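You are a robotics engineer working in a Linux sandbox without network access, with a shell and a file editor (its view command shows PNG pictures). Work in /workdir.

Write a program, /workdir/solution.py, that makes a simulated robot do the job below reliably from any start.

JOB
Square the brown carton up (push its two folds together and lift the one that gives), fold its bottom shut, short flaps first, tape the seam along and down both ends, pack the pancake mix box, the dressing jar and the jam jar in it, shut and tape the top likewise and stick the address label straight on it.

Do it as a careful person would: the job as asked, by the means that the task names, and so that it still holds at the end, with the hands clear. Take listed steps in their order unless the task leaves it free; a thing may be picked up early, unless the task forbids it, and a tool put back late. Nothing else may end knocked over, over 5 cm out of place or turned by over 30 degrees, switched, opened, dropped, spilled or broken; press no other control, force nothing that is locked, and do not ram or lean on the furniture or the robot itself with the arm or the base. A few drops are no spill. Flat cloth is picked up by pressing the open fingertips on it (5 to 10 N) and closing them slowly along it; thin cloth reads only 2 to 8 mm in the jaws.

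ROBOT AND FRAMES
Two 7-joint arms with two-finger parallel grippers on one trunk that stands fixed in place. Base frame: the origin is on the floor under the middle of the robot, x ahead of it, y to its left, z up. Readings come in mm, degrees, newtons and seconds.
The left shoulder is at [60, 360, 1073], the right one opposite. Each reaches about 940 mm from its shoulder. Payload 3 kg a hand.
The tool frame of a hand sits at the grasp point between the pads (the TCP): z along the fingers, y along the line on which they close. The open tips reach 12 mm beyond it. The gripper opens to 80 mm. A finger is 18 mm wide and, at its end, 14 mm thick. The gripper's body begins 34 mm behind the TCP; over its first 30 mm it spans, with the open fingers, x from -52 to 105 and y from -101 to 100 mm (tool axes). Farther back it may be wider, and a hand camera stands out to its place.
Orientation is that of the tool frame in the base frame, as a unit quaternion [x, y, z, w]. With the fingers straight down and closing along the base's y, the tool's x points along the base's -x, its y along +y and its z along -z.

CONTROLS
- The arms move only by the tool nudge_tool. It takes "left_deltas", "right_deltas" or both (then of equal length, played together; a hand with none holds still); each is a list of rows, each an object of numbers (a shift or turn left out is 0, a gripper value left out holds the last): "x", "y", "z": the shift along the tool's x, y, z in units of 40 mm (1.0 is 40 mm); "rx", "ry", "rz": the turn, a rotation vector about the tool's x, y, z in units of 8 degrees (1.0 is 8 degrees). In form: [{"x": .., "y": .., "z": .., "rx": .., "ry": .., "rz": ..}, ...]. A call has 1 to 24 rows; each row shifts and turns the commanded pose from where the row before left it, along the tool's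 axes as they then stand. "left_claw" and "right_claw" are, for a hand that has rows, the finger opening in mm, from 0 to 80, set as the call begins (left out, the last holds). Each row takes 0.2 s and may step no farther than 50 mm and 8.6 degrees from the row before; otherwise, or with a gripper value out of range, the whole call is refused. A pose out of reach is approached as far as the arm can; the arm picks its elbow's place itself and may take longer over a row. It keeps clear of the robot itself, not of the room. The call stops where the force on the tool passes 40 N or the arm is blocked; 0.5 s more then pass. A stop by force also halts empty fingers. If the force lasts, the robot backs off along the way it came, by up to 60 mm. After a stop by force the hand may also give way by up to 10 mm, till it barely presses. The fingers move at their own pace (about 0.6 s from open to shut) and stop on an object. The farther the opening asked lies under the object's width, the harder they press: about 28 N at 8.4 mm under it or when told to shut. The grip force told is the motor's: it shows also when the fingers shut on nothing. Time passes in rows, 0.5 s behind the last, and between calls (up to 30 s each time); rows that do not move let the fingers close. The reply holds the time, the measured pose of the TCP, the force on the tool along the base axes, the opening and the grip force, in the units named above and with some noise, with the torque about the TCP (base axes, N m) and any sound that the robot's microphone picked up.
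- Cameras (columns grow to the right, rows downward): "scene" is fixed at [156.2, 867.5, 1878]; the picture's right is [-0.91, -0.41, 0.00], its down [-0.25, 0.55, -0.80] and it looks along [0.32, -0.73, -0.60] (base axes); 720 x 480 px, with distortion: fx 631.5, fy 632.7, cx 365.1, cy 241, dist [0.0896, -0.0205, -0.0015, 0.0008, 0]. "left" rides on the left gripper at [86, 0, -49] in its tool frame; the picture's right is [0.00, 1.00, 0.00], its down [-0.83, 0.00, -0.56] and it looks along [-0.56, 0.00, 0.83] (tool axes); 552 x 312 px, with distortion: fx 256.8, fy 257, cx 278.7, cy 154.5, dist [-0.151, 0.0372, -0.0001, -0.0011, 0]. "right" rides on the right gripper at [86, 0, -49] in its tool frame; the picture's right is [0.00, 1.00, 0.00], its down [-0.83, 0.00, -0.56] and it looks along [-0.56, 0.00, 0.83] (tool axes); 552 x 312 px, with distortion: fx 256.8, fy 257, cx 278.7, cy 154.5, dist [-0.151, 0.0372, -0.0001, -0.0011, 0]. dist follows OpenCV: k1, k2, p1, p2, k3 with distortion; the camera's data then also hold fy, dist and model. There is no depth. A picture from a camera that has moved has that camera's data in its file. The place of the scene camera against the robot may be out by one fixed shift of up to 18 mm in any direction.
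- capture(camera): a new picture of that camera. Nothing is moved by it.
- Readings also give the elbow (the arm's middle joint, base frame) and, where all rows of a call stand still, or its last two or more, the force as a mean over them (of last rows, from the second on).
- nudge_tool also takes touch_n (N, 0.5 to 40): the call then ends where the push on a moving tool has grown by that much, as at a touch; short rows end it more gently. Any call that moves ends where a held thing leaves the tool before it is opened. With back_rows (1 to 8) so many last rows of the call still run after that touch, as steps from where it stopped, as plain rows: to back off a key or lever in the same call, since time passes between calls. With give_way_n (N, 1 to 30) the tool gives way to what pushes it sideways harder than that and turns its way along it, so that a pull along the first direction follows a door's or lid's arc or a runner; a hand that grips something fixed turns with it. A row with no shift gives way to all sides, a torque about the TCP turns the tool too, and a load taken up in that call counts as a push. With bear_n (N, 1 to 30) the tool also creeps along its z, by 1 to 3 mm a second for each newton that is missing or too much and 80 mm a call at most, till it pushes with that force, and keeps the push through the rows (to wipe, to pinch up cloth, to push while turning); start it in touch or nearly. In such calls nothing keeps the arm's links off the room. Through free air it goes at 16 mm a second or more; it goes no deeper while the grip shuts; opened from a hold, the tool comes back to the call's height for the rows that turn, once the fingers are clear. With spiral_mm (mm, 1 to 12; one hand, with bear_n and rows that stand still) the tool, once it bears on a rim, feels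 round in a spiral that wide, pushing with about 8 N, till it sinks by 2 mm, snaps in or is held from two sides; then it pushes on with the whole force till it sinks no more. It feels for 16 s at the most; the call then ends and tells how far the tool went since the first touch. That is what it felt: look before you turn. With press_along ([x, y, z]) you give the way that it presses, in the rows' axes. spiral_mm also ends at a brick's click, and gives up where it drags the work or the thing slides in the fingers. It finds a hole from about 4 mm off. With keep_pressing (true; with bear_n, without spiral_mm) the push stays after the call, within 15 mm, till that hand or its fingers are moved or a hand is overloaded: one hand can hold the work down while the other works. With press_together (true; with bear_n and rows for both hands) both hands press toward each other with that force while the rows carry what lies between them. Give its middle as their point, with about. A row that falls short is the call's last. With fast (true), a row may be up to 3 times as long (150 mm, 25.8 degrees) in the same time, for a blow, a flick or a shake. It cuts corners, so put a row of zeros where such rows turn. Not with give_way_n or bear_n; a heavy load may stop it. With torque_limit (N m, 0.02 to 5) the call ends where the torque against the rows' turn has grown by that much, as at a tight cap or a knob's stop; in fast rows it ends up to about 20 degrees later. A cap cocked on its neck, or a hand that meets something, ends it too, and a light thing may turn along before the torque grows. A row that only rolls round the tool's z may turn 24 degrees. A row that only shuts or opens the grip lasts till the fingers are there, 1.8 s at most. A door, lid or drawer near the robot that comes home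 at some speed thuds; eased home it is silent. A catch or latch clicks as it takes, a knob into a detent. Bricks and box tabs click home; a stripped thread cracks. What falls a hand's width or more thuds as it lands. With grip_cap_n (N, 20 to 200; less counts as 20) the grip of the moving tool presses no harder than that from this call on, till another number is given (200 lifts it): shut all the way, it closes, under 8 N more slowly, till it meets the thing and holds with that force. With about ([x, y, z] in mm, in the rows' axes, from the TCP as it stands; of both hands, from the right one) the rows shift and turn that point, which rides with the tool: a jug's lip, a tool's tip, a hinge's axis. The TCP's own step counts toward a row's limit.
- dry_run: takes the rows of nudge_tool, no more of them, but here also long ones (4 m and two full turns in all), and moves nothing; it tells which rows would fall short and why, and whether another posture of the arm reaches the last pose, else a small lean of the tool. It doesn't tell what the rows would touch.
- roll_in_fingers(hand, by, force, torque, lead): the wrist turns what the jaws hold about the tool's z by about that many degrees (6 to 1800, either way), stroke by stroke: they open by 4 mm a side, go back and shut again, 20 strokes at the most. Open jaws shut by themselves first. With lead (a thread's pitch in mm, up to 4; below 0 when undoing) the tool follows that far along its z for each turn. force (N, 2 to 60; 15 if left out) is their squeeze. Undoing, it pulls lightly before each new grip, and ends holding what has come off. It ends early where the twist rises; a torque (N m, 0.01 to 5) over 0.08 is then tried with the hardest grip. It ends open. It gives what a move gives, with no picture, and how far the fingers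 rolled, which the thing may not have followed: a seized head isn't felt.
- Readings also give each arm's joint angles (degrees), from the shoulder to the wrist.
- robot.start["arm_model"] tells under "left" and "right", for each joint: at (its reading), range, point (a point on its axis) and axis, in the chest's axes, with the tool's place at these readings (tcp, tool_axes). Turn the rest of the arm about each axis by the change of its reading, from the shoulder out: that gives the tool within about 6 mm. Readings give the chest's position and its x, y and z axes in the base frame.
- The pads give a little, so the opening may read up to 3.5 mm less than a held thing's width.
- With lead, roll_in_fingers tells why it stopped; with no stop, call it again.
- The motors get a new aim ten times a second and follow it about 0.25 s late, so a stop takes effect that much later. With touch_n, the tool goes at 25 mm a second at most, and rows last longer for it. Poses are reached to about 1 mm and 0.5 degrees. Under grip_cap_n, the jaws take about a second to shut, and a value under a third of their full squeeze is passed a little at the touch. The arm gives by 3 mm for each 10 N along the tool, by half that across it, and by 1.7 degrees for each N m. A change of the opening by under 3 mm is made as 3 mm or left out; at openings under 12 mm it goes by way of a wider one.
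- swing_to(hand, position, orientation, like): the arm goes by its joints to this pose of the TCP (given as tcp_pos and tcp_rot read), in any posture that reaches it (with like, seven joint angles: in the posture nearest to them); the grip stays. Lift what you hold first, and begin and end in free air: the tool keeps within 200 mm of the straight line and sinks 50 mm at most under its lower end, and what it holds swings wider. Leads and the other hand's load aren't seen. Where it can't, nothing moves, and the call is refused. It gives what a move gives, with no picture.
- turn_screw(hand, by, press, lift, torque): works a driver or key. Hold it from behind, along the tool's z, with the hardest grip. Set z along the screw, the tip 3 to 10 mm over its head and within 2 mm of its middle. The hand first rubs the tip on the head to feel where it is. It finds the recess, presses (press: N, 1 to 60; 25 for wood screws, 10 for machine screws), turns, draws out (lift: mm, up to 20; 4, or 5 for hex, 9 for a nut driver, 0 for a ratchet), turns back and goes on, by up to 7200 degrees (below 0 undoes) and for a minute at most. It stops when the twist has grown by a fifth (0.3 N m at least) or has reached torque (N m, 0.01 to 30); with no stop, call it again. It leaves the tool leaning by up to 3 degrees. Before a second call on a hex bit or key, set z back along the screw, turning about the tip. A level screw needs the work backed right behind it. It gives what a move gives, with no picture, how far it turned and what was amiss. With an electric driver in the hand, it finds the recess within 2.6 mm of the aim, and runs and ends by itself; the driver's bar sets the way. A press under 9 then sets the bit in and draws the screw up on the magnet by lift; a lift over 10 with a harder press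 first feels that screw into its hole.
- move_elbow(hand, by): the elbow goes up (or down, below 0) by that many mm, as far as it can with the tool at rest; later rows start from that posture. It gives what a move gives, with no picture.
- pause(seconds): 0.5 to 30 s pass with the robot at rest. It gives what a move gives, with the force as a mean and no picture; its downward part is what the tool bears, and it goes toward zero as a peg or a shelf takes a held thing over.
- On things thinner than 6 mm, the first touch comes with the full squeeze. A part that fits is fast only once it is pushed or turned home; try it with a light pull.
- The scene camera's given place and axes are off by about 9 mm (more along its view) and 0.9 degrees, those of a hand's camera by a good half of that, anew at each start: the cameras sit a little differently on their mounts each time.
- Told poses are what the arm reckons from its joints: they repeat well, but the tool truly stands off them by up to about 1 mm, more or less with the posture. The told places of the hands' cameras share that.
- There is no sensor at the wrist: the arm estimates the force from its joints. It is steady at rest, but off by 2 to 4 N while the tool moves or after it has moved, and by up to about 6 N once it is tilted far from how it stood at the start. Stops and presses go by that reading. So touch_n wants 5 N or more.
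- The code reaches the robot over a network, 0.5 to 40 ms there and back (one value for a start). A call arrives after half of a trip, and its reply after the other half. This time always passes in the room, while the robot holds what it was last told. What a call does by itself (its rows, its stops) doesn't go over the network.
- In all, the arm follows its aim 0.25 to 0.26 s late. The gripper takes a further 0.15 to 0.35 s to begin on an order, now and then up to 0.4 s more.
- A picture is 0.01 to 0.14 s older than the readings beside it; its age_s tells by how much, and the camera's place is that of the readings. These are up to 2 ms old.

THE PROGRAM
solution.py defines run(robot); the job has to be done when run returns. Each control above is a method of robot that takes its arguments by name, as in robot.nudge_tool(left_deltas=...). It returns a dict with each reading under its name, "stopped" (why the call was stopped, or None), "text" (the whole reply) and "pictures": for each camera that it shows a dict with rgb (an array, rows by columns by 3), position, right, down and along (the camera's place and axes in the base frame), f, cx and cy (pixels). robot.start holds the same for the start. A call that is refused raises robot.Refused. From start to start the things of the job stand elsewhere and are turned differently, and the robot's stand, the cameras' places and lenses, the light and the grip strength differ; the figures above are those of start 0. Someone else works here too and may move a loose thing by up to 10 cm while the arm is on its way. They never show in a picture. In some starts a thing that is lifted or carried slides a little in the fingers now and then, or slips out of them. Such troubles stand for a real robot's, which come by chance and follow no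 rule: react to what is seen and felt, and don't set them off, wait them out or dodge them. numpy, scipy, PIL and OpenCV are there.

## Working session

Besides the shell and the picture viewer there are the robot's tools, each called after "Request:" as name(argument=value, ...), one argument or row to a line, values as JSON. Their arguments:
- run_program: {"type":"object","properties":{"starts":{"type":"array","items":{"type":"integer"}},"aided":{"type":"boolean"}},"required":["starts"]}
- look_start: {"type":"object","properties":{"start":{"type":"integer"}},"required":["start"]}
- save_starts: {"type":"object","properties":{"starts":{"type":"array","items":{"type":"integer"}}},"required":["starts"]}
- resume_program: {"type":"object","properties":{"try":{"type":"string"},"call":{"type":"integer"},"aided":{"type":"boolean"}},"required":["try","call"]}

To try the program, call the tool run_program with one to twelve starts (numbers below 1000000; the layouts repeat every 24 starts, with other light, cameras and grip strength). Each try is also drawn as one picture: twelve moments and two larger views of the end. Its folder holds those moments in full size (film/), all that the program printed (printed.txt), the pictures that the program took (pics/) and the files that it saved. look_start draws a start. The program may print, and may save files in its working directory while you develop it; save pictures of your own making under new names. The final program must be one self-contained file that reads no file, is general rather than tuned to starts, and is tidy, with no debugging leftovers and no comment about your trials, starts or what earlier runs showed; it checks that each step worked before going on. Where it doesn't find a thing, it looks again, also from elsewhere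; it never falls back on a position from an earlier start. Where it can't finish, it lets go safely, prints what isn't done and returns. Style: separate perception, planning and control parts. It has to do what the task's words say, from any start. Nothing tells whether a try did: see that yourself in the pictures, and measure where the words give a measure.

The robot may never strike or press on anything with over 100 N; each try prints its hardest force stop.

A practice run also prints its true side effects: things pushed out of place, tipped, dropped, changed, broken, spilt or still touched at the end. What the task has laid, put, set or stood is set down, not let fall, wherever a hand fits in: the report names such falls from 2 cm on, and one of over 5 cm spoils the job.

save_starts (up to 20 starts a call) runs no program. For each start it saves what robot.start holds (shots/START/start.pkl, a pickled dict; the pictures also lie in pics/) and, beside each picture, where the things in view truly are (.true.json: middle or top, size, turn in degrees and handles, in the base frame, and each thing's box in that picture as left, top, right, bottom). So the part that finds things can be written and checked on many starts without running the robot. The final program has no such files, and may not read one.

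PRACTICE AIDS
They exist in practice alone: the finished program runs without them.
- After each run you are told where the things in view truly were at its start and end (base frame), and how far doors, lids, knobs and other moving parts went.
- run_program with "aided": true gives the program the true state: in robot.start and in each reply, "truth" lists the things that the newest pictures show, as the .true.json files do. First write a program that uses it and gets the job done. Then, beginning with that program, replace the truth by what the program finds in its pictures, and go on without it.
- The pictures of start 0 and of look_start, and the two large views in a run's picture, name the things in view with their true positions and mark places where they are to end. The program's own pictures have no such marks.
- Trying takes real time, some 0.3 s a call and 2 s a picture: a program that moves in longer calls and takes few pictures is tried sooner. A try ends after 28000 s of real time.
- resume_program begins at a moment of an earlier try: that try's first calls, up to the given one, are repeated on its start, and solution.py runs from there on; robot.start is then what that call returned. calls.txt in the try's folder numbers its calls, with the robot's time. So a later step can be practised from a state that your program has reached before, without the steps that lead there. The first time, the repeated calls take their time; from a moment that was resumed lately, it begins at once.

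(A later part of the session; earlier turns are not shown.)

Request:
run_program(
  starts=[0,4,6,13],
  aided=true,
)

```text
start 0: the program ran to its end; ended at 20 s after 19 calls; force stops 0; side effects: none; picture: runs/081_start0/film.png
truly, at the start (base frame, mm): brown carton middle [740.0, -252.0, 742.0], turned -101.0 degrees; pancake mix box middle [627.0, -73.0, 761.0], turned -150.0 degrees; brown carton inside top [696.0, -243.0, 818.0], turned -101.0 degrees; dressing jar middle [825.0, -71.0, 772.0], turned 68.0 degrees; jam jar middle [775.0, 23.0, 772.0], turned -4.0 degrees; address label middle [674.0, -591.0, 815.0], turned -107.0 degrees; brown carton back bottom flap middle [623.0, -382.0, 751.0], turned to 0.0 degrees (shut 90.0, open 0.0); brown carton front bottom flap middle [653.0, -235.0, 742.0], turned to 0.0 degrees (shut 90.0, open 0.0); brown carton back wall middle [710.0, -399.0, 751.0], turned to 178.0 degrees (shut 90.0, open 0.0); brown carton left bottom flap middle [663.0, -206.0, 748.0], turned to 0.0 degrees (shut 90.0, open 0.0)
truly, at the end (base frame, mm): brown carton middle [740.0, -252.0, 742.0], turned -101.0 degrees; pancake mix box middle [627.0, -73.0, 761.0], turned -150.0 degrees; brown carton inside top [696.0, -243.0, 818.0], turned -101.0 degrees; dressing jar middle [825.0, -71.0, 772.0], turned 68.0 degrees; jam jar middle [775.0, 23.0, 772.0], turned -4.0 degrees; address label middle [674.0, -591.0, 815.0], turned -107.0 degrees; brown carton left bottom flap middle [663.0, -206.0, 748.0], turned to 0.0 degrees (shut 90.0, open 0.0); brown carton front bottom flap middle [653.0, -235.0, 742.0], turned to 0.0 degrees (shut 90.0, open 0.0); brown carton back bottom flap middle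 [623.0, -382.0, 751.0], turned to 0.0 degrees (shut 90.0, open 0.0); brown carton left wall middle [746.0, -223.0, 748.0], turned to 2.0 degrees (shut 90.0, open 0.0)
truly, parts that move: brown carton back bottom flap turns from 90 (shut) to 0 (open) degrees: 0 at the start, 0 to 0 on the way, 0 at the end; brown carton front bottom flap turns from 90 (shut) to 0 (open) degrees: 0 at the start, 0 to 0 on the way, 0 at the end; brown carton back wall turns from 90 (shut) to 0 (open) degrees: 178 at the start, 178 to 178 on the way, 178 at the end; brown carton left bottom flap turns from 90 (shut) to 0 (open) degrees: 0 at the start, 0 to 0 on the way, 0 at the end; brown carton left wall turns from 90 (shut) to 0 (open) degrees: 2 at the start, 2 to 2 on the way, 2 at the end

start 4: the program ran to its end; ended at 54 s after 28 calls; force stops 0; side effects: none; picture: runs/081_start4/film.png
truly, at the start (base frame, mm): brown carton middle [666.0, -200.0, 742.0], turned -49.0 degrees; pancake mix box middle [408.0, -7.0, 761.0], turned -57.0 degrees; brown carton inside top [633.0, -229.0, 818.0], turned -49.0 degrees; dressing jar middle [501.0, -95.0, 772.0], turned -74.0 degrees; jam jar middle [581.0, 86.0, 772.0], turned 9.0 degrees; address label middle [922.0, -452.0, 815.0], turned -58.0 degrees; brown carton left bottom flap middle [583.0, -233.0, 748.0], turned to 0.0 degrees (shut 90.0, open 0.0); brown carton front bottom flap middle [599.0, -258.0, 742.0], turned to 0.0 degrees (shut 90.0, open 0.0); brown carton back bottom flap middle [698.0, -372.0, 751.0], turned to 0.0 degrees (shut 90.0, open 0.0); brown carton left wall middle [647.0, -177.0, 748.0], turned to 2.0 degrees (shut 90.0, open 0.0)
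truly, at the end (base frame, mm): brown carton middle [666.0, -200.0, 742.0], turned -49.0 degrees; pancake mix box middle [408.0, -7.0, 761.0], turned -57.0 degrees; brown carton inside top [633.0, -229.0, 818.0], turned -49.0 degrees; dressing jar middle [501.0, -95.0, 772.0], turned -74.0 degrees; jam jar middle [581.0, 86.0, 772.0], turned 9.0 degrees; address label middle [922.0, -452.0, 815.0], turned -58.0 degrees; brown carton back bottom flap middle [698.0, -372.0, 751.0], turned to 0.0 degrees (shut 90.0, open 0.0); brown carton right bottom flap middle [720.0, -392.0, 744.0], turned to -0.0 degrees (shut 90.0, open 0.0); brown carton back wall middle [765.0, -313.0, 751.0], turned to 178.0 degrees (shut 90.0, open 0.0); brown carton right wall middle [785.0, -336.0, 744.0], turned to 2.0 degrees (shut 90.0, open 0.0); label feeder middle [944.0, -438.0, 777.0], turned -58.0 degrees; brown carton right top flap middle [849.0, -280.0, 744.0], turned to -0.0 degrees (shut 90.0, open 0.0); brown carton back top flap middle [832.0, -255.0, 751.0], turned to 0.0 degrees (shut 90.0, open 0.0); brown carton front bottom flap middle [599.0, -258.0, 742.0], turned to 0.0 degrees (shut 90.0, open 0.0); brown carton left bottom flap middle [583.0, -233.0, 748.0], turned to 0.0 degrees (shut 90.0, open 0.0); brown carton left wall middle [647.0, -177.0, 748.0], turned to 2.0 degrees (shut 90.0, open 0.0)
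truly, parts that move: brown carton left bottom flap turns from 90 (shut) to 0 (open) degrees: 0 at the start, 0 to 0 on the way, 0 at the end; brown carton front bottom flap turns from 90 (shut) to 0 (open) degrees: 0 at the start, 0 to 0 on the way, 0 at the end; brown carton back bottom flap turns from 90 (shut) to 0 (open) degrees: 0 at the start, 0 to 0 on the way, 0 at the end; brown carton left wall turns from 90 (shut) to 0 (open) degrees: 2 at the start, 2 to 2 on the way, 2 at the end; brown carton right bottom flap turns from 90 (shut) to 0 (open) degrees: -0 at the start, -0 to -0 on the way, -0 at the end; brown carton back wall turns from 90 (shut) to 0 (open) degrees: 178 at the start, 178 to 178 on the way, 178 at the end; brown carton right wall turns from 90 (shut) to 0 (open) degrees: 2 at the start, 2 to 2 on the way, 2 at the end; brown carton left top flap turns from 90 (shut) to 0 (open) degrees: 0 at the start, 0 to 0 on the way, 0 at the end

start 6: the program ran to its end; ended at 82 s after 31 calls; force stops 0; side effects: none; picture: runs/081_start6/film.png
truly, at the start (base frame, mm): brown carton middle [646.0, -202.0, 742.0], turned -43.0 degrees; pancake mix box middle [486.0, -88.0, 761.0], turned -27.0 degrees; brown carton inside top [616.0, -235.0, 818.0], turned -43.0 degrees; dressing jar middle [479.0, 50.0, 772.0], turned -35.0 degrees; jam jar middle [585.0, 0.0, 772.0], turned -43.0 degrees; address label middle [910.0, -423.0, 815.0], turned -27.0 degrees; leaflet middle [776.0, 71.0, 885.0], turned -44.0 degrees; brown carton left bottom flap middle [567.0, -245.0, 748.0], turned to 0.0 degrees (shut 90.0, open 0.0); brown carton left top flap middle [682.0, -119.0, 748.0], turned to 0.0 degrees (shut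 90.0, open 0.0); brown carton front bottom flap middle [586.0, -268.0, 742.0], turned to 0.0 degrees (shut 90.0, open 0.0); brown carton front top flap middle [707.0, -137.0, 742.0], turned to 0.0 degrees (shut 90.0, open 0.0); brown carton left wall middle [624.0, -182.0, 748.0], turned to 2.0 degrees (shut 90.0, open 0.0); brown carton back bottom flap middle [697.0, -369.0, 751.0], turned to 0.0 degrees (shut 90.0, open 0.0)
truly, at the end (base frame, mm): brown carton middle [646.0, -202.0, 742.0], turned -43.0 degrees; pancake mix box middle [486.0, -88.0, 761.0], turned -27.0 degrees; brown carton inside top [616.0, -235.0, 818.0], turned -43.0 degrees; dressing jar middle [479.0, 50.0, 772.0], turned -35.0 degrees; jam jar middle [585.0, 0.0, 772.0], turned -43.0 degrees; address label middle [910.0, -423.0, 815.0], turned -27.0 degrees; label feeder middle [922.0, -400.0, 777.0], turned -27.0 degrees; brown carton right bottom flap middle [722.0, -387.0, 744.0], turned to -0.0 degrees (shut 90.0, open 0.0); brown carton right wall middle [779.0, -324.0, 744.0], turned to 2.0 degrees (shut 90.0, open 0.0); brown carton back bottom flap middle [697.0, -369.0, 751.0], turned to 0.0 degrees (shut 90.0, open 0.0); brown carton back wall middle [757.0, -304.0, 751.0], turned to 178.0 degrees (shut 90.0, open 0.0); brown carton right top flap middle [836.0, -262.0, 744.0], turned to -0.0 degrees (shut 90.0, open 0.0); brown carton back top flap middle [817.0, -238.0, 751.0], turned to 0.0 degrees (shut 90.0, open 0.0); red tape gun middle [1030.0, -237.0, 769.0], turned 131.0 degrees; brown carton front bottom flap middle [586.0, -268.0, 742.0], turned to 0.0 degrees (shut 90.0, open 0.0); brown carton front top flap middle [707.0, -137.0, 742.0], turned to 0.0 degrees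 (shut 90.0, open 0.0)
truly, parts that move: brown carton left bottom flap turns from 90 (shut) to 0 (open) degrees: 0 at the start, 0 to 0 on the way, 0 at the end; brown carton left top flap turns from 90 (shut) to 0 (open) degrees: 0 at the start, 0 to 0 on the way, 0 at the end; brown carton front bottom flap turns from 90 (shut) to 0 (open) degrees: 0 at the start, 0 to 0 on the way, 0 at the end; brown carton front top flap turns from 90 (shut) to 0 (open) degrees: 0 at the start, 0 to 0 on the way, 0 at the end; brown carton left wall turns from 90 (shut) to 0 (open) degrees: 2 at the start, 2 to 2 on the way, 2 at the end; brown carton back bottom flap turns from 90 (shut) to 0 (open) degrees: 0 at the start, 0 to 0 on the way, 0 at the end; brown carton right bottom flap turns from 90 (shut) to 0 (open) degrees: -0 at the start, -0 to -0 on the way, -0 at the end; brown carton back wall turns from 90 (shut) to 0 (open) degrees: 178 at the start, 178 to 178 on the way, 178 at the end

start 13: the program ran to its end; ended at 55 s after 28 calls; force stops 0; side effects: none; picture: runs/081_start13/film.png
truly, at the start (base frame, mm): brown carton middle [655.0, -188.0, 742.0], turned -38.0 degrees; pancake mix box middle [486.0, -70.0, 761.0], turned 90.0 degrees; brown carton inside top [628.0, -224.0, 818.0], turned -38.0 degrees; dressing jar middle [587.0, -11.0, 772.0], turned -2.0 degrees; jam jar middle [498.0, 86.0, 772.0], turned 21.0 degrees; address label middle [899.0, -417.0, 815.0], turned -55.0 degrees; leaflet middle [744.0, 78.0, 885.0], turned -38.0 degrees; brown carton left top flap middle [683.0, -103.0, 748.0], turned to 0.0 degrees (shut 90.0, open 0.0); brown carton left wall middle [631.0, -170.0, 748.0], turned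 to 2.0 degrees (shut 90.0, open 0.0); brown carton left bottom flap middle [580.0, -237.0, 748.0], turned to 0.0 degrees (shut 90.0, open 0.0); brown carton front bottom flap middle [601.0, -259.0, 742.0], turned to 0.0 degrees (shut 90.0, open 0.0); brown carton front top flap middle [710.0, -118.0, 742.0], turned to 0.0 degrees (shut 90.0, open 0.0); brown carton back bottom flap middle [720.0, -350.0, 751.0], turned to 0.0 degrees (shut 90.0, open 0.0); brown carton right bottom flap middle [746.0, -366.0, 744.0], turned to -0.0 degrees (shut 90.0, open 0.0)
truly, at the end (base frame, mm): brown carton middle [655.0, -188.0, 742.0], turned -38.0 degrees; pancake mix box middle [486.0, -70.0, 761.0], turned 90.0 degrees; brown carton inside top [628.0, -224.0, 818.0], turned -38.0 degrees; dressing jar middle [587.0, -11.0, 772.0], turned -2.0 degrees; jam jar middle [498.0, 86.0, 772.0], turned 21.0 degrees; address label middle [899.0, -417.0, 815.0], turned -55.0 degrees; label feeder middle [921.0, -402.0, 777.0], turned -55.0 degrees; brown carton right bottom flap middle [746.0, -366.0, 744.0], turned to -0.0 degrees (shut 90.0, open 0.0); brown carton back bottom flap middle [720.0, -350.0, 751.0], turned to 0.0 degrees (shut 90.0, open 0.0); brown carton right wall middle [798.0, -298.0, 744.0], turned to 2.0 degrees (shut 90.0, open 0.0); brown carton back wall middle [774.0, -280.0, 751.0], turned to 178.0 degrees (shut 90.0, open 0.0); brown carton right top flap middle [850.0, -231.0, 744.0], turned to -0.0 degrees (shut 90.0, open 0.0); brown carton back top flap middle [828.0, -210.0, 751.0], turned to 0.0 degrees (shut 90.0, open 0.0); red tape gun middle [1045.0, -241.0, 769.0], turned 123.0 degrees; brown carton front bottom flap middle [601.0, -259.0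, 742.0], turned to 0.0 degrees (shut 90.0, open 0.0); brown carton left bottom flap middle [580.0, -237.0, 748.0], turned to 0.0 degrees (shut 90.0, open 0.0)
truly, parts that move: brown carton left top flap turns from 90 (shut) to 0 (open) degrees: 0 at the start, 0 to 0 on the way, 0 at the end; brown carton left wall turns from 90 (shut) to 0 (open) degrees: 2 at the start, 2 to 2 on the way, 2 at the end; brown carton left bottom flap turns from 90 (shut) to 0 (open) degrees: 0 at the start, 0 to 0 on the way, 0 at the end; brown carton front bottom flap turns from 90 (shut) to 0 (open) degrees: 0 at the start, 0 to 0 on the way, 0 at the end; brown carton front top flap turns from 90 (shut) to 0 (open) degrees: 0 at the start, 0 to 0 on the way, 0 at the end; brown carton back bottom flap turns from 90 (shut) to 0 (open) degrees: 0 at the start, 0 to 0 on the way, 0 at the end; brown carton right bottom flap turns from 90 (shut) to 0 (open) degrees: -0 at the start, -0 to -0 on the way, -0 at the end; brown carton back wall turns from 90 (shut) to 0 (open) degrees: 178 at the start, 178 to 178 on the way, 178 at the end
```

```bash
cd /workdir && wc -l src/*.py dev/*.py && cat src/10_geometry.py src/15_things.py
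```

```text
   201 src/10_geometry.py
   109 src/15_things.py
   224 src/20_pictures.py
   254 src/25_eyes.py
   234 src/30_arms.py
   309 src/40_plans.py
   279 src/45_choices.py
   178 src/50_body.py
   611 src/60_job.py
   186 dev/base.py
    92 dev/box.py
    20 dev/cam.py
    46 dev/dims.py
   144 dev/fake.py
    84 dev/harness.py
    48 dev/kin.py
    13 dev/plot.py
    62 dev/see.py
  3094 total
"""Square up a flat carton, tape its bottom, pack three goods, tape its top and label it.

Parts: geometry, perception, planning, control.  Units: mm, degrees, newtons; base frame.
"""
import functools
import itertools
import math

import cv2
import numpy as np

# =============================================================================================
# Geometry
# =============================================================================================

X, Y, Z = np.eye(3)
HANDS = ('left', 'right')
OTHER = {'left': 'right', 'right': 'left'}


class Trouble(Exception):
    """A step did not work out."""


def vec(*values):
    return np.array(values, float)


def unit(v):
    return np.asarray(v, float) / np.linalg.norm(v)


def level(v):
    return vec(v[0], v[1], 0)


def sin(degrees):
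    return math.sin(math.radians(degrees))


def cos(degrees):
    return math.cos(math.radians(degrees))


def wrap(degrees, period=360):
    return (degrees + period / 2) % period - period / 2


def ramp(x, xs, ys):
    return float(np.interp(x, xs, ys))


def span(first, last, step):
    return np.linspace(first, last, 1 + max(1, math.ceil(abs(last - first) / step)))


def heading(degrees):
    return vec(cos(degrees), sin(degrees), 0)


def bearing(v):
    return math.degrees(math.atan2(v[1], v[0]))


def from_rotvec(radians):
    return cv2.Rodrigues(np.asarray(radians, float))[0]


def to_rotvec(R):
    return cv2.Rodrigues(np.ascontiguousarray(R))[0].ravel()


def turn(axis, degrees):
    return from_rotvec(unit(axis) * math.radians(degrees))


def axes(z, x):
    """The rotation with this z axis whose x axis is nearest to x."""
    z = unit(z)
    x = unit(x - z * (z @ x))
    return np.column_stack([x, np.cross(z, x), z])


def leaning(camera_side, degrees):
    """Fingers down, the camera toward camera_side and raised by leaning the hand away from it."""
    side = unit(level(camera_side))
    return axes(side * sin(degrees) - Z * cos(degrees), side * cos(degrees) + Z * sin(degrees))


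DOWN = leaning(-X, 0)


class Pose:
    """A place and an orientation."""

    def __init__(self, p, R=np.eye(3)):
        self.p, self.R = np.asarray(p, float), R

    @staticmethod
    def upright(p, yaw):
        return Pose(p, turn(Z, yaw))

    @staticmethod
    def touching(point, R, tip):
        """The pose with orientation R whose own point tip lies at point."""
        return Pose(point - R @ tip, R)

    x = property(lambda self: self.R[:, 0])
    y = property(lambda self: self.R[:, 1])
    z = property(lambda self: self.R[:, 2])
    yaw = property(lambda self: bearing(self.x))

    def __matmul__(self, other):
        return Pose(self.p + self.R @ other.p, self.R @ other.R)

    def inverse(self):
        return Pose(-self.R.T @ self.p, self.R.T)

    def at(self, x, y, z):
        return self.p + self.R @ (x, y, z)

    def outer(self, points):
        return np.asarray(points) @ self.R.T + self.p

    def inner(self, points):
        return (np.asarray(points) - self.p) @ self.R

    def moved(self, shift):
        return Pose(self.p + shift, self.R)

    def raised(self, by):
        return self.moved(Z * by)

    def at_height(self, z):
        return self.raised(z - self.p[2])

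    def backed(self, by):
        return self.moved(-self.z * by)

    def angle_to(self, other):
        return math.degrees(np.linalg.norm(to_rotvec(self.R.T @ other.R)))

    def distance_to(self, other):
        return float(np.linalg.norm(self.p - other.p))

    def toward(self, other, share):
        return Pose(self.p + (other.p - self.p) * share, self.R @ from_rotvec(to_rotvec(self.R.T @ other.R) * share))


def between(first, last, count=8):
    return [first.toward(last, share) for share in np.linspace(0, 1, count + 1)]


def subdivide(paths, step, swivel):
    """Fills in equally long lists of poses, in step with each other; their first poses are left out."""
    filled = [[] for _ in paths]
    for k in range(1, len(paths[0])):
        count = max(max(1, math.ceil(path[k - 1].distance_to(path[k]) / step - 1e-3),
                        math.ceil(path[k - 1].angle_to(path[k]) / swivel - 1e-3)) for path in paths)
        for path, out in zip(paths, filled):
            out += [path[k - 1].toward(path[k], i / count) for i in range(1, count + 1)]
    return filled


class Solid:
    """A block: the pose of its middle and its size.  Fingers and loads may come close to a support."""

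    def __init__(self, pose, size, support=False):
        self.pose, self.half, self.support = pose, np.asarray(size, float) / 2, support

    def placed(self, pose):
        return Solid(pose @ self.pose, 2 * self.half, self.support)

    def corners(self):
        return self.pose.outer(np.array(list(itertools.product((-1, 1), repeat=3))) * self.half)

    def distance(self, points):
        out = np.abs(self.pose.inner(points)) - self.half
        return np.linalg.norm(np.maximum(out, 0), axis=-1) + np.minimum(out.max(axis=-1), 0)

    def surface(self, spacing=25):
        """Points all over the block's faces."""
        ticks = [np.linspace(-h, h, 1 + math.ceil(2 * h / spacing)) for h in self.half]
        grid = np.stack(np.meshgrid(*ticks), -1).reshape(-1, 3)
        return self.pose.outer(grid[(np.abs(grid) >= self.half - 1e-6).any(axis=1)])


def block(x, y, z, support=False):
    """The solid between these limits along each axis."""
    limits = np.array([x, y, z], float)
    return Solid(Pose(limits.mean(axis=1)), np.abs(limits[:, 1] - limits[:, 0]), support)


def clearance(points, solids, radii=0):
    """The least distance from balls to solids, along the last axis of the balls."""
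    least = np.full(np.shape(points)[:-2], 999.0)
    for solid in solids:
        least = np.minimum(least, (solid.distance(points) - radii).min(axis=-1, initial=999))
    return least


# ---------------------------------------------------------------------------------------------
# The shapes of the things
# ---------------------------------------------------------------------------------------------

CARD, LENGTH, WIDTH, FLAP = 3.5, 210, 150, 75.5
LONG_HINGE, SHORT_HINGE = 50.5, 47.0            # from the middle of the walls
RIGHT, FAR, LEFT, NEAR = range(4)               # the walls; left and right are the long ones
ON_FLAPS, ON_BOTTOM = LONG_HINGE + FLAP, LONG_HINGE + CARD / 2      # height of the middle over the table
SHUT, SPRUNG = (90, 90, 90, 90), (45, 88, 52, 88)      # the flaps' angles when shut, and when let go without tape


class Carton:
    """The carton: x along its long walls, y across them, z toward the flaps that are worked on."""

    def __init__(self, pose, upper=(0, 0, 0, 0), lower=(0, 0, 0, 0), skew=90):
        self.pose, self.upper, self.lower, self.skew = pose, tuple(upper), tuple(lower), skew

    def changed(self, **values):
        return Carton(**{**vars(self), **values})

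    def with_flap(self, wall, angle):
        return self.changed(upper=[angle if k == wall else old for k, old in enumerate(self.upper)])

    @staticmethod
    def lying(floor, skew):
        """The carton on the long wall whose middle is floor, with its z toward -x of floor."""
        return Carton(floor @ Pose((0, -cos(skew) * WIDTH / 2, sin(skew) * WIDTH / 2 + CARD), np.column_stack([-Y, Z, -X])), skew=skew)

    def sheared(self, skew):
        return Carton.lying(self.floor(), skew) if self.lies() else self.changed(skew=skew)

    def stands(self):
        return self.pose.z[2] > 0.5

    def lies(self):
        return self.pose.y[2] > 0.5

    def floor(self):
        """The frame on the table under a lying carton."""
        return self.pose @ Carton.lying(Pose((0, 0, 0)), self.skew).pose.inverse()

    def lid(self):
        """The frame in the middle of the upper face of the shut carton."""
        return self.pose @ Pose((0, 0, ON_BOTTOM))

    def wall(self, k):
        """The middle of a wall: y outward, z along the tube."""
        ring = [X * x * LENGTH / 2 + heading(self.skew) * y * WIDTH / 2 for x, y in ((-1, -1), (1, -1), (1, 1), (-1, 1))]
        along = unit(ring[(k + 1) % 4] - ring[k])
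        outward = np.cross(along, Z)
        middle = (ring[k] + ring[(k + 1) % 4]) / 2 + outward * CARD / 2
        return self.pose @ Pose(middle, np.column_stack([-along, outward, Z]))

    def flap(self, k, angle=None, end=1):
        """The middle of a flap's hinge: y along its outer face's normal, z toward its free edge."""
        angle = (self.upper if end > 0 else self.lower)[k] if angle is None else angle
        hinge = SHORT_HINGE if k % 2 else LONG_HINGE
        return self.wall(k) @ Pose((0, 0, end * hinge), turn(Y, 90 - 90 * end) @ turn(X, angle))

    def holds(self, place):
        return self.lower == SHUT and (np.abs(self.pose.inner(place.p)[:2]) < (LENGTH / 2, WIDTH / 2)).all()

    def solids(self):
        plates = []
        for k in range(4):
            half, hinge = (WIDTH / 2, SHORT_HINGE) if k % 2 else (LENGTH / 2, LONG_HINGE)
            plates.append(block((-half, half), (-CARD / 2, CARD / 2), (-hinge, hinge)).placed(self.wall(k)))
            plates += [block((2 - half, half - 2), (-CARD / 2, CARD / 2), (0, FLAP)).placed(self.flap(k, end=end))
                       for end in (1, -1)]
        return plates


# The other things have their frame on the table under their middle.
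PANCAKE, DRESSING, JAM, GUN, FEEDER, LABEL, LEAFLET, TABLE, CARTON = (
    'pancake mix box', 'dressing jar', 'jam jar', 'tape gun', 'label feeder', 'label', 'leaflet', 'table', 'carton')
GOODS = (PANCAKE, DRESSING, JAM)
PANCAKE_SIZE, JAR_RADIUS, JAR_HEIGHT = (105, 54, 42), 25, 65
GUN_HUB, GUN_ROLLER, GUN_GRIP = vec(37.5, 12.5, 53), vec(141.5, -49, 27), vec(-42, -17, 29)
ROLLER_RADIUS, HANDLE_WIDTH = 12.5, 22
FEEDER_HEIGHT, LABEL_LENGTH, LABEL_WIDTH = 75, 114, 76
LABEL_END = vec(-83, 0, FEEDER_HEIGHT)          # the middle of the label's free end, in the feeder's frame
TABLE_DEPTH, TABLE_WIDTH = 499, 935             # x of the table points from its near edge to the wall
BEFORE_ROBOT = Pose((780, -260, 740))           # where the table is looked for, at the height of its top
JAR_SHAPE = [Solid(Pose((0, 0, JAR_HEIGHT / 2), turn(Z, angle)), (2 * JAR_RADIUS, 26, JAR_HEIGHT)) for angle in (0, 60, 120)]
SHAPES = {
    PANCAKE: [Solid(Pose((0, 0, PANCAKE_SIZE[2] / 2)), PANCAKE_SIZE)],
    DRESSING: JAR_SHAPE,
    JAM: JAR_SHAPE,
    GUN: [Solid(Pose(GUN_HUB * (1, 1, 0) + 28 * Z, turn(Z, angle)), (106, 54, 56)) for angle in (0, 60, 120)]
    + [block((-153, -20), (-29, -5), (12, 46)), block((70, 154), (-62, -18), (0, 54))],
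    FEEDER: [block((-59, 59), (-60, 60), (0, FEEDER_HEIGHT)), block((-84, 0), (-38, 38), (FEEDER_HEIGHT - 3, FEEDER_HEIGHT + 3))],
    LEAFLET: [Solid(Pose((-14, 0, 145), turn(Y, 19.5)), (14, 420, 310)), block((-68, 68), (-210, 210), (0, 25))],
    TABLE: [block((-TABLE_DEPTH / 2, TABLE_DEPTH / 2), (-TABLE_WIDTH / 2, TABLE_WIDTH / 2), (-60, 0), support=True),
            block((TABLE_DEPTH / 2, 900), (-2000, 2000), (-740, 1500))],
}


class Room:
    """What is known to stand where."""

    def __init__(self):
        self.places = {}
        self.carton = None

    def solids(self, *but):
        found = [solid.placed(pose) for name, pose in self.places.items() if name not in but for solid in SHAPES[name]]
        return found + (self.carton.solids() if self.carton and CARTON not in but else [])
```

```bash
cd /workdir && cat src/30_arms.py src/50_body.py
```

```text
# =============================================================================================
# Planning: the arms
# =============================================================================================

TIP_CAMERA_SIDE, TIP_FAR_SIDE = vec(9, 0, 12), vec(-9, 0, 12)      # edges of the fingertips, tool frame
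HAND_BALLS = np.array(                                             # x, y, z, radius in the tool frame
    [(0, y, -56, 24) for y in range(-80, 81, 20)]
    + [(0, -45, -85, 30), (0, 0, -85, 32), (0, 45, -85, 30), (-38, 0, -58, 19), (-38, 0, -72, 19),
       (88, 0, -62, 25), (52, 0, -75, 15), (0, 0, -125, 46), (0, -55, -122, 32), (0, 55, -122, 32),
       (0, 0, -170, 48), (0, 0, -210, 54)], float)
STRAIGHT_ELBOW = 30            # the fourth joint's reading when the arm is stretched
ENOUGH_MARGIN = 22             # degrees from the joints' limits beyond which nothing is gained
ENOUGH_ROOM = 25               # mm from obstacles beyond which nothing is gained
STRIDE = 35, 9                 # mm and degrees between the poses at which a path is checked
NO_LOAD = np.zeros((0, 4))


def finger_balls(opening):
    return np.array([(0, side * (opening / 2 + out), z, radius) for side in (-1, 1)
                     for out, z, radius in ((7, 3, 9), (9, -10, 11), (13, -24, 13))], float)


class Arm:
    """The kinematics of one arm, worked out for many postures at once."""

    def __init__(self, model, chest):
        self.zero = np.array(model['at'], float)
        self.limits = np.array(model['range'], float)
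        self.limits[3, 0] = STRAIGHT_ELBOW
        self.points = chest.outer(model['point'])
        self.axes = np.array([unit(chest.R @ axis) for axis in model['axis']])
        self.tool = chest @ Pose(model['tcp'], np.array(model['tool_axes'], float).T)
        self.cross = np.array([np.cross(np.eye(3), axis) for axis in self.axes])
        self.shoulder = self.points[0]

    def chain(self, q):
        """The tool's places and orientations, and the joints' points and axes."""
        angles = np.radians(q - self.zero)[:, :, None, None]
        spins = np.eye(3) + np.sin(angles) * self.cross + (1 - np.cos(angles)) * (self.cross @ self.cross)
        R, t = np.broadcast_to(np.eye(3), (len(q), 3, 3)), np.zeros((len(q), 3))
        points, directions = np.empty((len(q), 7, 3)), np.empty((len(q), 7, 3))
        for i in range(7):
            points[:, i], directions[:, i] = R @ self.points[i] + t, R @ self.axes[i]
            R = R @ spins[:, i]
            t = points[:, i] - R @ self.points[i]
        return R @ self.tool.p + t, R @ self.tool.R, points, directions

    def nearer(self, q, pose):
        """The least joint motion toward a pose, and how far off the tool was (mm)."""
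        p, R, points, directions = self.chain(q)
        Q = pose.R @ R.transpose(0, 2, 1)
        spin = np.stack([Q[:, 2, 1] - Q[:, 1, 2], Q[:, 0, 2] - Q[:, 2, 0], Q[:, 1, 0] - Q[:, 0, 1]], 1) / 2
        size = np.linalg.norm(spin, axis=1) + 1e-12
        spin *= (np.arctan2(size, (np.trace(Q, axis1=1, axis2=2) - 1) / 2) / size)[:, None]
        error = np.hstack([(pose.p - p) / 300, spin])
        J = np.concatenate([np.cross(directions, p[:, None] - points) / 300, directions], 2)
        step = np.degrees(J @ np.linalg.solve(J.transpose(0, 2, 1) @ J + 4e-4 * np.eye(6), error[:, :, None]))[:, :, 0]
        step *= np.minimum(1, 25 / (np.abs(step).max(axis=1, keepdims=True) + 1e-9))
        return q + step, 300 * np.linalg.norm(error, axis=1)

    def postures(self, pose, count=90):
        """Different postures that reach a pose."""
        q = np.random.RandomState(0).uniform(self.limits[:, 0] * 0.85, self.limits[:, 1] * 0.85, (count, 7))
        q[:, 1], q[:, 3] = np.abs(q[:, 1]) * 0.8, 100
        for _ in range(32):
            q, off = self.nearer(q, pose)
            q = np.clip(q, self.limits[:, 0] + 4, self.limits[:, 1] - 4)
        kept = []
        for posture in q[off < 1]:
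            if all(np.abs(posture - other).max() > 8 for other in kept):
                kept.append(posture)
        return np.array(kept).reshape(-1, 7)

    def follow(self, q, path, first=0):
        """The postures along a path (steps, postures, joints) and each one's least margin to the limits, from a first step on."""
        trail, lost = [q], np.zeros(len(q), bool)
        for pose in subdivide([path], *STRIDE)[0]:
            for _ in range(3):
                q, off = self.nearer(q, pose)
            lost |= (off > 3) | (np.abs(q - trail[-1]).max(axis=1) > 35)
            trail.append(q)
            if lost.all():
                break
        trail = np.array(trail)
        return trail, np.where(lost, -99, self.margin(trail[first:]).min(axis=0))

    def margin(self, q):
        return np.minimum(q - self.limits[:, 0], self.limits[:, 1] - q).min(axis=-1)

    def balls(self, q, extra=NO_LOAD):
        """The middles and radii of balls that cover forearm, wrist, hand and what rides on the tool."""
        p, R, points, directions = self.chain(q)
        riding = np.vstack([HAND_BALLS, extra])
        elbow, wrist, across = points[:, 3], points[:, 5], directions[:, 5]
        links = [(wrist, 58), (wrist + 70 * across, 52), (wrist + (elbow - wrist) * 0.25 + 60 * across, 48),
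                 ((elbow + wrist) / 2, 62), (wrist + (elbow - wrist) * 0.75, 66), (elbow, 80)]
        middles = np.concatenate([np.stack([middle for middle, _ in links], 1),
                                  p[:, None] + riding[:, :3] @ R.transpose(0, 2, 1)], 1)
        return middles, np.concatenate([[radius for _, radius in links], riding[:, 3]])

    def sweep(self, q, path):
        """The arm's balls at each pose of a path that it follows from one posture."""
        trail = self.follow(q, path)[0][:, 0]
        return self.balls(trail[np.minimum(np.arange(len(path)), len(trail) - 1)])

    def room(self, trail, solids, extra=NO_LOAD, other=None):
        """For each posture's trail, the least distance to the solids and to the other arm's balls (still or in step)."""
        middles, radii = self.balls(trail.reshape(-1, 7), extra)
        own = len(radii) - len(extra)
        least = np.minimum(clearance(middles, [solid for solid in solids if not solid.support], radii),
                           clearance(middles[:, :own], [solid for solid in solids if solid.support], radii[:own]))
        least, middles = least.reshape(trail.shape[:2]), middles.reshape(*trail.shape[:2], -1, 3)
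        for k, radius in enumerate(other[1] if other else ()):
            apart = np.linalg.norm(middles - other[0][:, None, None, k], axis=-1) - radii - radius
            least = np.minimum(least, apart.min(axis=-1))
        return least.min(axis=0)

    def rate(self, q, path, solids, extra=NO_LOAD, other=None):
        """How well each posture follows a path; at 0 it meets a limit or an obstacle."""
        if not len(q):
            return np.zeros(0)
        trail, margin = self.follow(q, path)
        score = np.minimum(margin, ENOUGH_MARGIN)
        able = margin > 0
        if able.any():
            room = self.room(trail[:, able], solids, extra, other)
            score[able] = np.minimum(score[able], 3 + room) + np.minimum(room, ENOUGH_ROOM) / 10 + score[able] / 10
        return score

    def best_rating(self, path, solids=(), extra=NO_LOAD):
        return self.rate(self.postures(path[0]), path, solids, extra).max(initial=-99)


def tilt_and_twist(R):
    """An orientation as a tilt from straight down (rotation vector) and a twist about the fingers."""
    axis = np.cross(-Z, R[:, 2])
    size = np.linalg.norm(axis)
    tilt = axis / size * math.atan2(size, -R[2, 2]) if size > 1e-9 else np.zeros(3)
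    return tilt, bearing((DOWN.T @ from_rotvec(-tilt) @ R)[:, 0])


def crossings(start, end):
    """Ways from one pose to another that keep the fingers as low as they can, twisting either way round."""
    (tilt0, twist0), (tilt1, twist1) = tilt_and_twist(start.R), tilt_and_twist(end.R)
    short = wrap(twist1 - twist0)
    for twist in (short, short - math.copysign(360, short)):
        if abs(twist) < 320:
            count = max(3, math.ceil(abs(twist) / 30))
            yield [Pose(start.p + (end.p - start.p) * share,
                        from_rotvec(tilt0 + (tilt1 - tilt0) * share) @ DOWN @ turn(Z, twist0 + twist * share))
                   for share in np.linspace(0, 1, count + 1)]


class Routes:
    """Finds ways through free air for one arm, from where it stands."""

    HEIGHTS = (0, 960, 1040, 1120, 1200)
    GOOD = 18

    def __init__(self, arm, q, start, solids, extra, other):
        self.arm, self.q, self.start = arm, q, start
        self.solids, self.extra, self.other = solids, extra, other

    def toward(self, goal, rate):
        """Yields (poses before a swing, the swing's posture or None, poses after), the best first.

        rate tells how good the postures are in which the arm may arrive."""
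        found, tried = [], set()
        for height in self.HEIGHTS:
            lifted, hover = (pose.at_height(max(height, pose.p[2])) for pose in (self.start, goal))
            if (lifted.p[2], hover.p[2]) in tried:
                continue
            tried.add((lifted.p[2], hover.p[2]))
            for crossing in self.direct(lifted, hover):
                way = crossing + [goal]
                rating, q = self.travel(self.q, [self.start] + way)
                if rating[0] > 0:
                    rating = min(rating[0], rate(q)[0])
                    if rating >= self.GOOD:
                        yield [], None, way
                    else:
                        found.append((rating, ([], None, way)))
            if 1000 < height < 1200:
                found += self.swings(lifted, hover, goal, rate)
        found.sort(key=lambda entry: -entry[0])
        yield from (route for rating, route in found[:8] if rating > 0)

    def direct(self, lifted, hover):
        """Straight crossings, then ones that bend toward the robot, to the arm's own side or away from the robot."""
        outward = unit(level((lifted.p + hover.p) / 2 - self.arm.shoulder))
        aside = np.cross(Z, outward) * np.sign(self.arm.shoulder[1])
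        for bend in (0 * Z, -110 * outward, 160 * aside, 70 * outward, 160 * aside - 110 * outward):
            for crossing in crossings(lifted, hover):
                shares = np.linspace(0, 1, len(crossing))
                yield [pose.moved(bend * sin(180 * share)) for pose, share in zip(crossing, shares)]

    def travel(self, q, way):
        """Rates a way through free air.  Where it starts or ends near something, it may stay that near."""
        trail, margin = self.arm.follow(q, way, 1)
        if (margin <= 0).all():
            return margin, trail[-1]
        return np.minimum(np.minimum(margin + 8, 30), self.clearness(trail)), trail[-1]

    def clearness(self, trail):
        room, *ends = (self.arm.room(part, self.solids, self.extra, self.other) for part in (trail, trail[:1], trail[-1:]))
        return np.where(room >= np.maximum(np.minimum(*ends), -8) - 1, 30, room - 6)

    def escape(self):
        """The end of a short straight move that frees an arm from a tight spot; or None."""
        def room(trail):
            return self.arm.room(trail, self.solids, self.extra, self.other)[0]

        def freedom(trail):
            return min(room(trail[-1:]), 3 * self.arm.margin(trail[-1])[0], 60)
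        now, goals = self.q[None], []
        for way in itertools.product((-1, 0, 1), (-1, 0, 1), (0, 1)):
            goal = self.start.moved(25 * vec(*way))
            trail, margin = self.arm.follow(self.q, between(self.start, goal, 4), 4)
            if margin[0] > 0 and room(trail) > min(room(now), 8) - 1 and freedom(trail) > freedom(now) + 4:
                goals.append((freedom(trail), goal))
        return max(goals, key=lambda entry: entry[0])[1] if goals else None

    def swings(self, lifted, hover, goal, rate):
        rating, q = self.travel(self.q, [self.start, lifted])
        postures = self.arm.postures(hover)
        if rating[0] <= 0 or not len(postures):
            return []
        ratings, arrived = self.travel(postures, [hover, goal])
        ratings = np.minimum(ratings, rate(arrived))
        trail = q + (postures - q) * np.linspace(0, 1, 25)[:, None, None]
        ratings = np.minimum(ratings, self.clearness(trail) - 8) - np.abs(postures - q).max(axis=1) / 60
        return [(rating, ([lifted], posture, [hover, goal])) for rating, posture in zip(ratings, postures)]


# =============================================================================================
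# Control: moving the arms
# =============================================================================================

class Body:
    """The robot's readings and its plain moves."""

    def __init__(self, robot):
        self.robot = robot
        self.reading = dict(robot.start)
        self.aim = {hand: self.pose(hand) for hand in HANDS}
        self.sounds = []

    def ask(self, control, **arguments):
        try:
            reply = getattr(self.robot, control)(**arguments)
        except self.robot.Refused as refusal:
            raise Trouble('the robot refused: %s' % refusal) from refusal
        self.reading.update(reply)
        self.sounds += [word for word in ('rip', 'snap', 'thud') for line in reply['text'].split('\n')
                        if line.startswith('heard') for _ in range(line.count(word))]
        return reply

    def pose(self, hand):
        *axis, w = self.reading[hand + '_tcp_rot']
        size = np.linalg.norm(axis) + 1e-12
        return Pose(self.reading[hand + '_tcp_pos'], from_rotvec(np.array(axis) / size * 2 * math.atan2(size, w)))

    def force(self, hand):
        return np.array(self.reading[hand + '_contact_force'], float)

    def joints(self, hand):
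        return np.array([self.reading[hand + '_joint angles']], float)

    def opening(self, hand):
        return self.reading[hand + '_width']

    @staticmethod
    def rows(start, path):
        rows = []
        for before, after in zip([start] + path, path):
            change = before.inverse() @ after
            values = np.concatenate([change.p / 40, np.degrees(to_rotvec(change.R)) / 8])
            rows.append(dict(zip(('x', 'y', 'z', 'rx', 'ry', 'rz'), values.tolist())))
        return rows

    def move(self, paths, step=45, swivel=8, claws=None, slack=15, **options):
        """Takes the hands through equally long lists of poses.  Returns whether a touch ended the move."""
        hands = list(paths)
        filled = dict(zip(hands, subdivide([[self.aim[hand]] + list(paths[hand]) for hand in hands], step, swivel)))
        openings = {hand + '_claw': float(width) for hand, width in (claws or {}).items()}
        for first in range(0, len(filled[hands[0]]), 24):
            parts = {hand: filled[hand][first:first + 24] for hand in hands}
            deltas = {hand + '_deltas': self.rows(self.aim[hand], parts[hand]) for hand in hands}
            reply = self.ask('nudge_tool', **deltas, **openings, **options)
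            short = [hand for hand in hands if self.pose(hand).distance_to(parts[hand][-1]) > slack
                     or self.pose(hand).angle_to(parts[hand][-1]) > 8]
            for hand in hands:
                self.aim[hand] = self.pose(hand) if reply['stopped'] or hand in short else parts[hand][-1]
            if reply['stopped'] and 'touch_n' in options:
                return True
            if reply['stopped'] or short:
                raise Trouble(reply['stopped'] or 'the %s hand fell short' % short[0])
        return False

    def go(self, hand, *path, claw=None, **options):
        return self.move({hand: path}, claws=None if claw is None else {hand: claw}, **options)

    def grip(self, hand, width):
        self.ask('nudge_tool', **{hand + '_deltas': [{}], hand + '_claw': float(width)})
        return self.opening(hand)

    def picture(self, hand):
        return self.ask('capture', camera=hand)['pictures'][hand]

    def rest(self, seconds=0.5):
        self.ask('pause', seconds=seconds)

    def swing(self, hand, pose, posture):
        """Takes an arm to a posture.  Returns whether the robot would."""
        spin = to_rotvec(pose.R)
        angle = np.linalg.norm(spin) + 1e-12
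        quaternion = (spin / angle * math.sin(angle / 2)).tolist() + [math.cos(angle / 2)]
        try:
            reply = self.ask('swing_to', hand=hand, position=pose.p.tolist(), orientation=quaternion, like=posture.tolist())
        except Trouble:
            return False
        self.aim[hand] = self.pose(hand)
        if reply['stopped']:
            raise Trouble(reply['stopped'])
        return True

    def falls_short(self, hand, path):
        """Whether the robot itself expects this hand to fall short somewhere on a path."""
        rows = self.rows(self.aim[hand], list(path)[:24])
        try:
            return 'fall short' in self.robot.dry_run(**{hand + '_deltas': rows})['text']
        except self.robot.Refused:
            return False


class Mover:
    """Brings a hand through free air to where a path begins, in a posture that can follow the path."""

    def __init__(self, body, room):
        self.body, self.room = body, room
        chest = Pose(body.reading['chest position'], np.array(body.reading['chest axes'], float).T)
        self.arms = {hand: Arm(body.reading['arm_model'][hand], chest) for hand in HANDS}
        self.loads = {hand: NO_LOAD for hand in HANDS}

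    def other_arm(self, hand, spare=0):
        """The other arm's balls; the robot keeps a little farther off the thick links."""
        middles, radii = self.arms[OTHER[hand]].balls(self.body.joints(OTHER[hand]), self.carried(OTHER[hand]))
        return middles, radii + spare + 6 * (radii > 45)

    def reach(self, hand, path, handled=(), claw=None, step=45, beside=None, later=()):
        """Goes to path[0], if need be by way of the parking place.

        The rest of the path may touch the things in handled.  It has to pass the other arm, or the balls beside.
        The poses in later come after it, once the other arm has moved."""
        if claw is not None and abs(claw - self.body.opening(hand)) > 3:
            self.body.grip(hand, claw)
        solids, beside = self.room.solids(*handled), beside or self.other_arm(hand, 0 if len(path) > 1 else 20)

        def rate(q):
            rating = self.arms[hand].rate(q, path, solids, self.carried(hand), beside) - (0 if len(path) > 1 else 8)
            return np.minimum(rating, self.arms[hand].rate(q, [*path, *later], solids, self.carried(hand))) if later else rating
        if not self.travel(hand, path[0], rate, step):
            possible = rate(self.arms[hand].postures(path[0])).max(initial=0) > 0
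            if not (possible and self.park(hand, step) and self.travel(hand, path[0], rate, step)):
                raise Trouble('the %s hand finds no way there' % hand)

    def park(self, hand, step=45):
        """Takes a hand out of the way, with its arm in a plain posture."""
        def rate(q):
            return np.maximum(40 - np.abs(q[:, [2, 4]]).max(axis=1) / 2, 1)
        for _ in range(6):
            if self.travel(hand, PARKS[hand], rate, step):
                return True
            freer = self.routes(hand).escape()
            if not freer:
                break
            self.body.go(hand, freer, step=10)
        return False

    def carried(self, hand):
        return np.vstack([self.loads[hand], finger_balls(self.body.opening(hand))])

    def routes(self, hand):
        return Routes(self.arms[hand], self.body.joints(hand), self.body.aim[hand], self.room.solids(), self.carried(hand), self.other_arm(hand))

    def travel(self, hand, goal, rate, step):
        """Takes the best route to a pose.  Returns whether there was one."""
        body = self.body
        for before, posture, after in self.routes(hand).toward(goal, rate):
            if posture is None and body.falls_short(hand, after):
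                continue
            if posture is not None:
                body.go(hand, *before, step=step)
                if not body.swing(hand, after[0], posture):
                    continue
            body.go(hand, *after, step=step)
            return True
        return False

    def reach_both(self, paths, handled, claws):
        """Brings both hands to where their paths begin, in postures that leave room for each other."""
        paths = {hand: paths[hand][:1] + filled for hand, filled in zip(paths, subdivide(list(paths.values()), *STRIDE))}
        left, right = self.arms['left'], self.arms['right']
        postures = left.postures(paths['left'][0])
        ratings = left.rate(postures, paths['left'], self.room.solids(*handled))
        if ratings.max(initial=0) <= 0:
            raise Trouble('the left hand cannot reach there')
        likely = postures[[np.argmax(ratings - np.abs(postures - self.body.joints('left')).max(axis=1) / 20)]]
        self.reach('right', paths['right'], handled, claws['right'], beside=left.sweep(likely, paths['left']))
        self.reach('left', paths['left'], handled, claws['left'], beside=right.sweep(self.body.joints('right'), paths['right']))
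```

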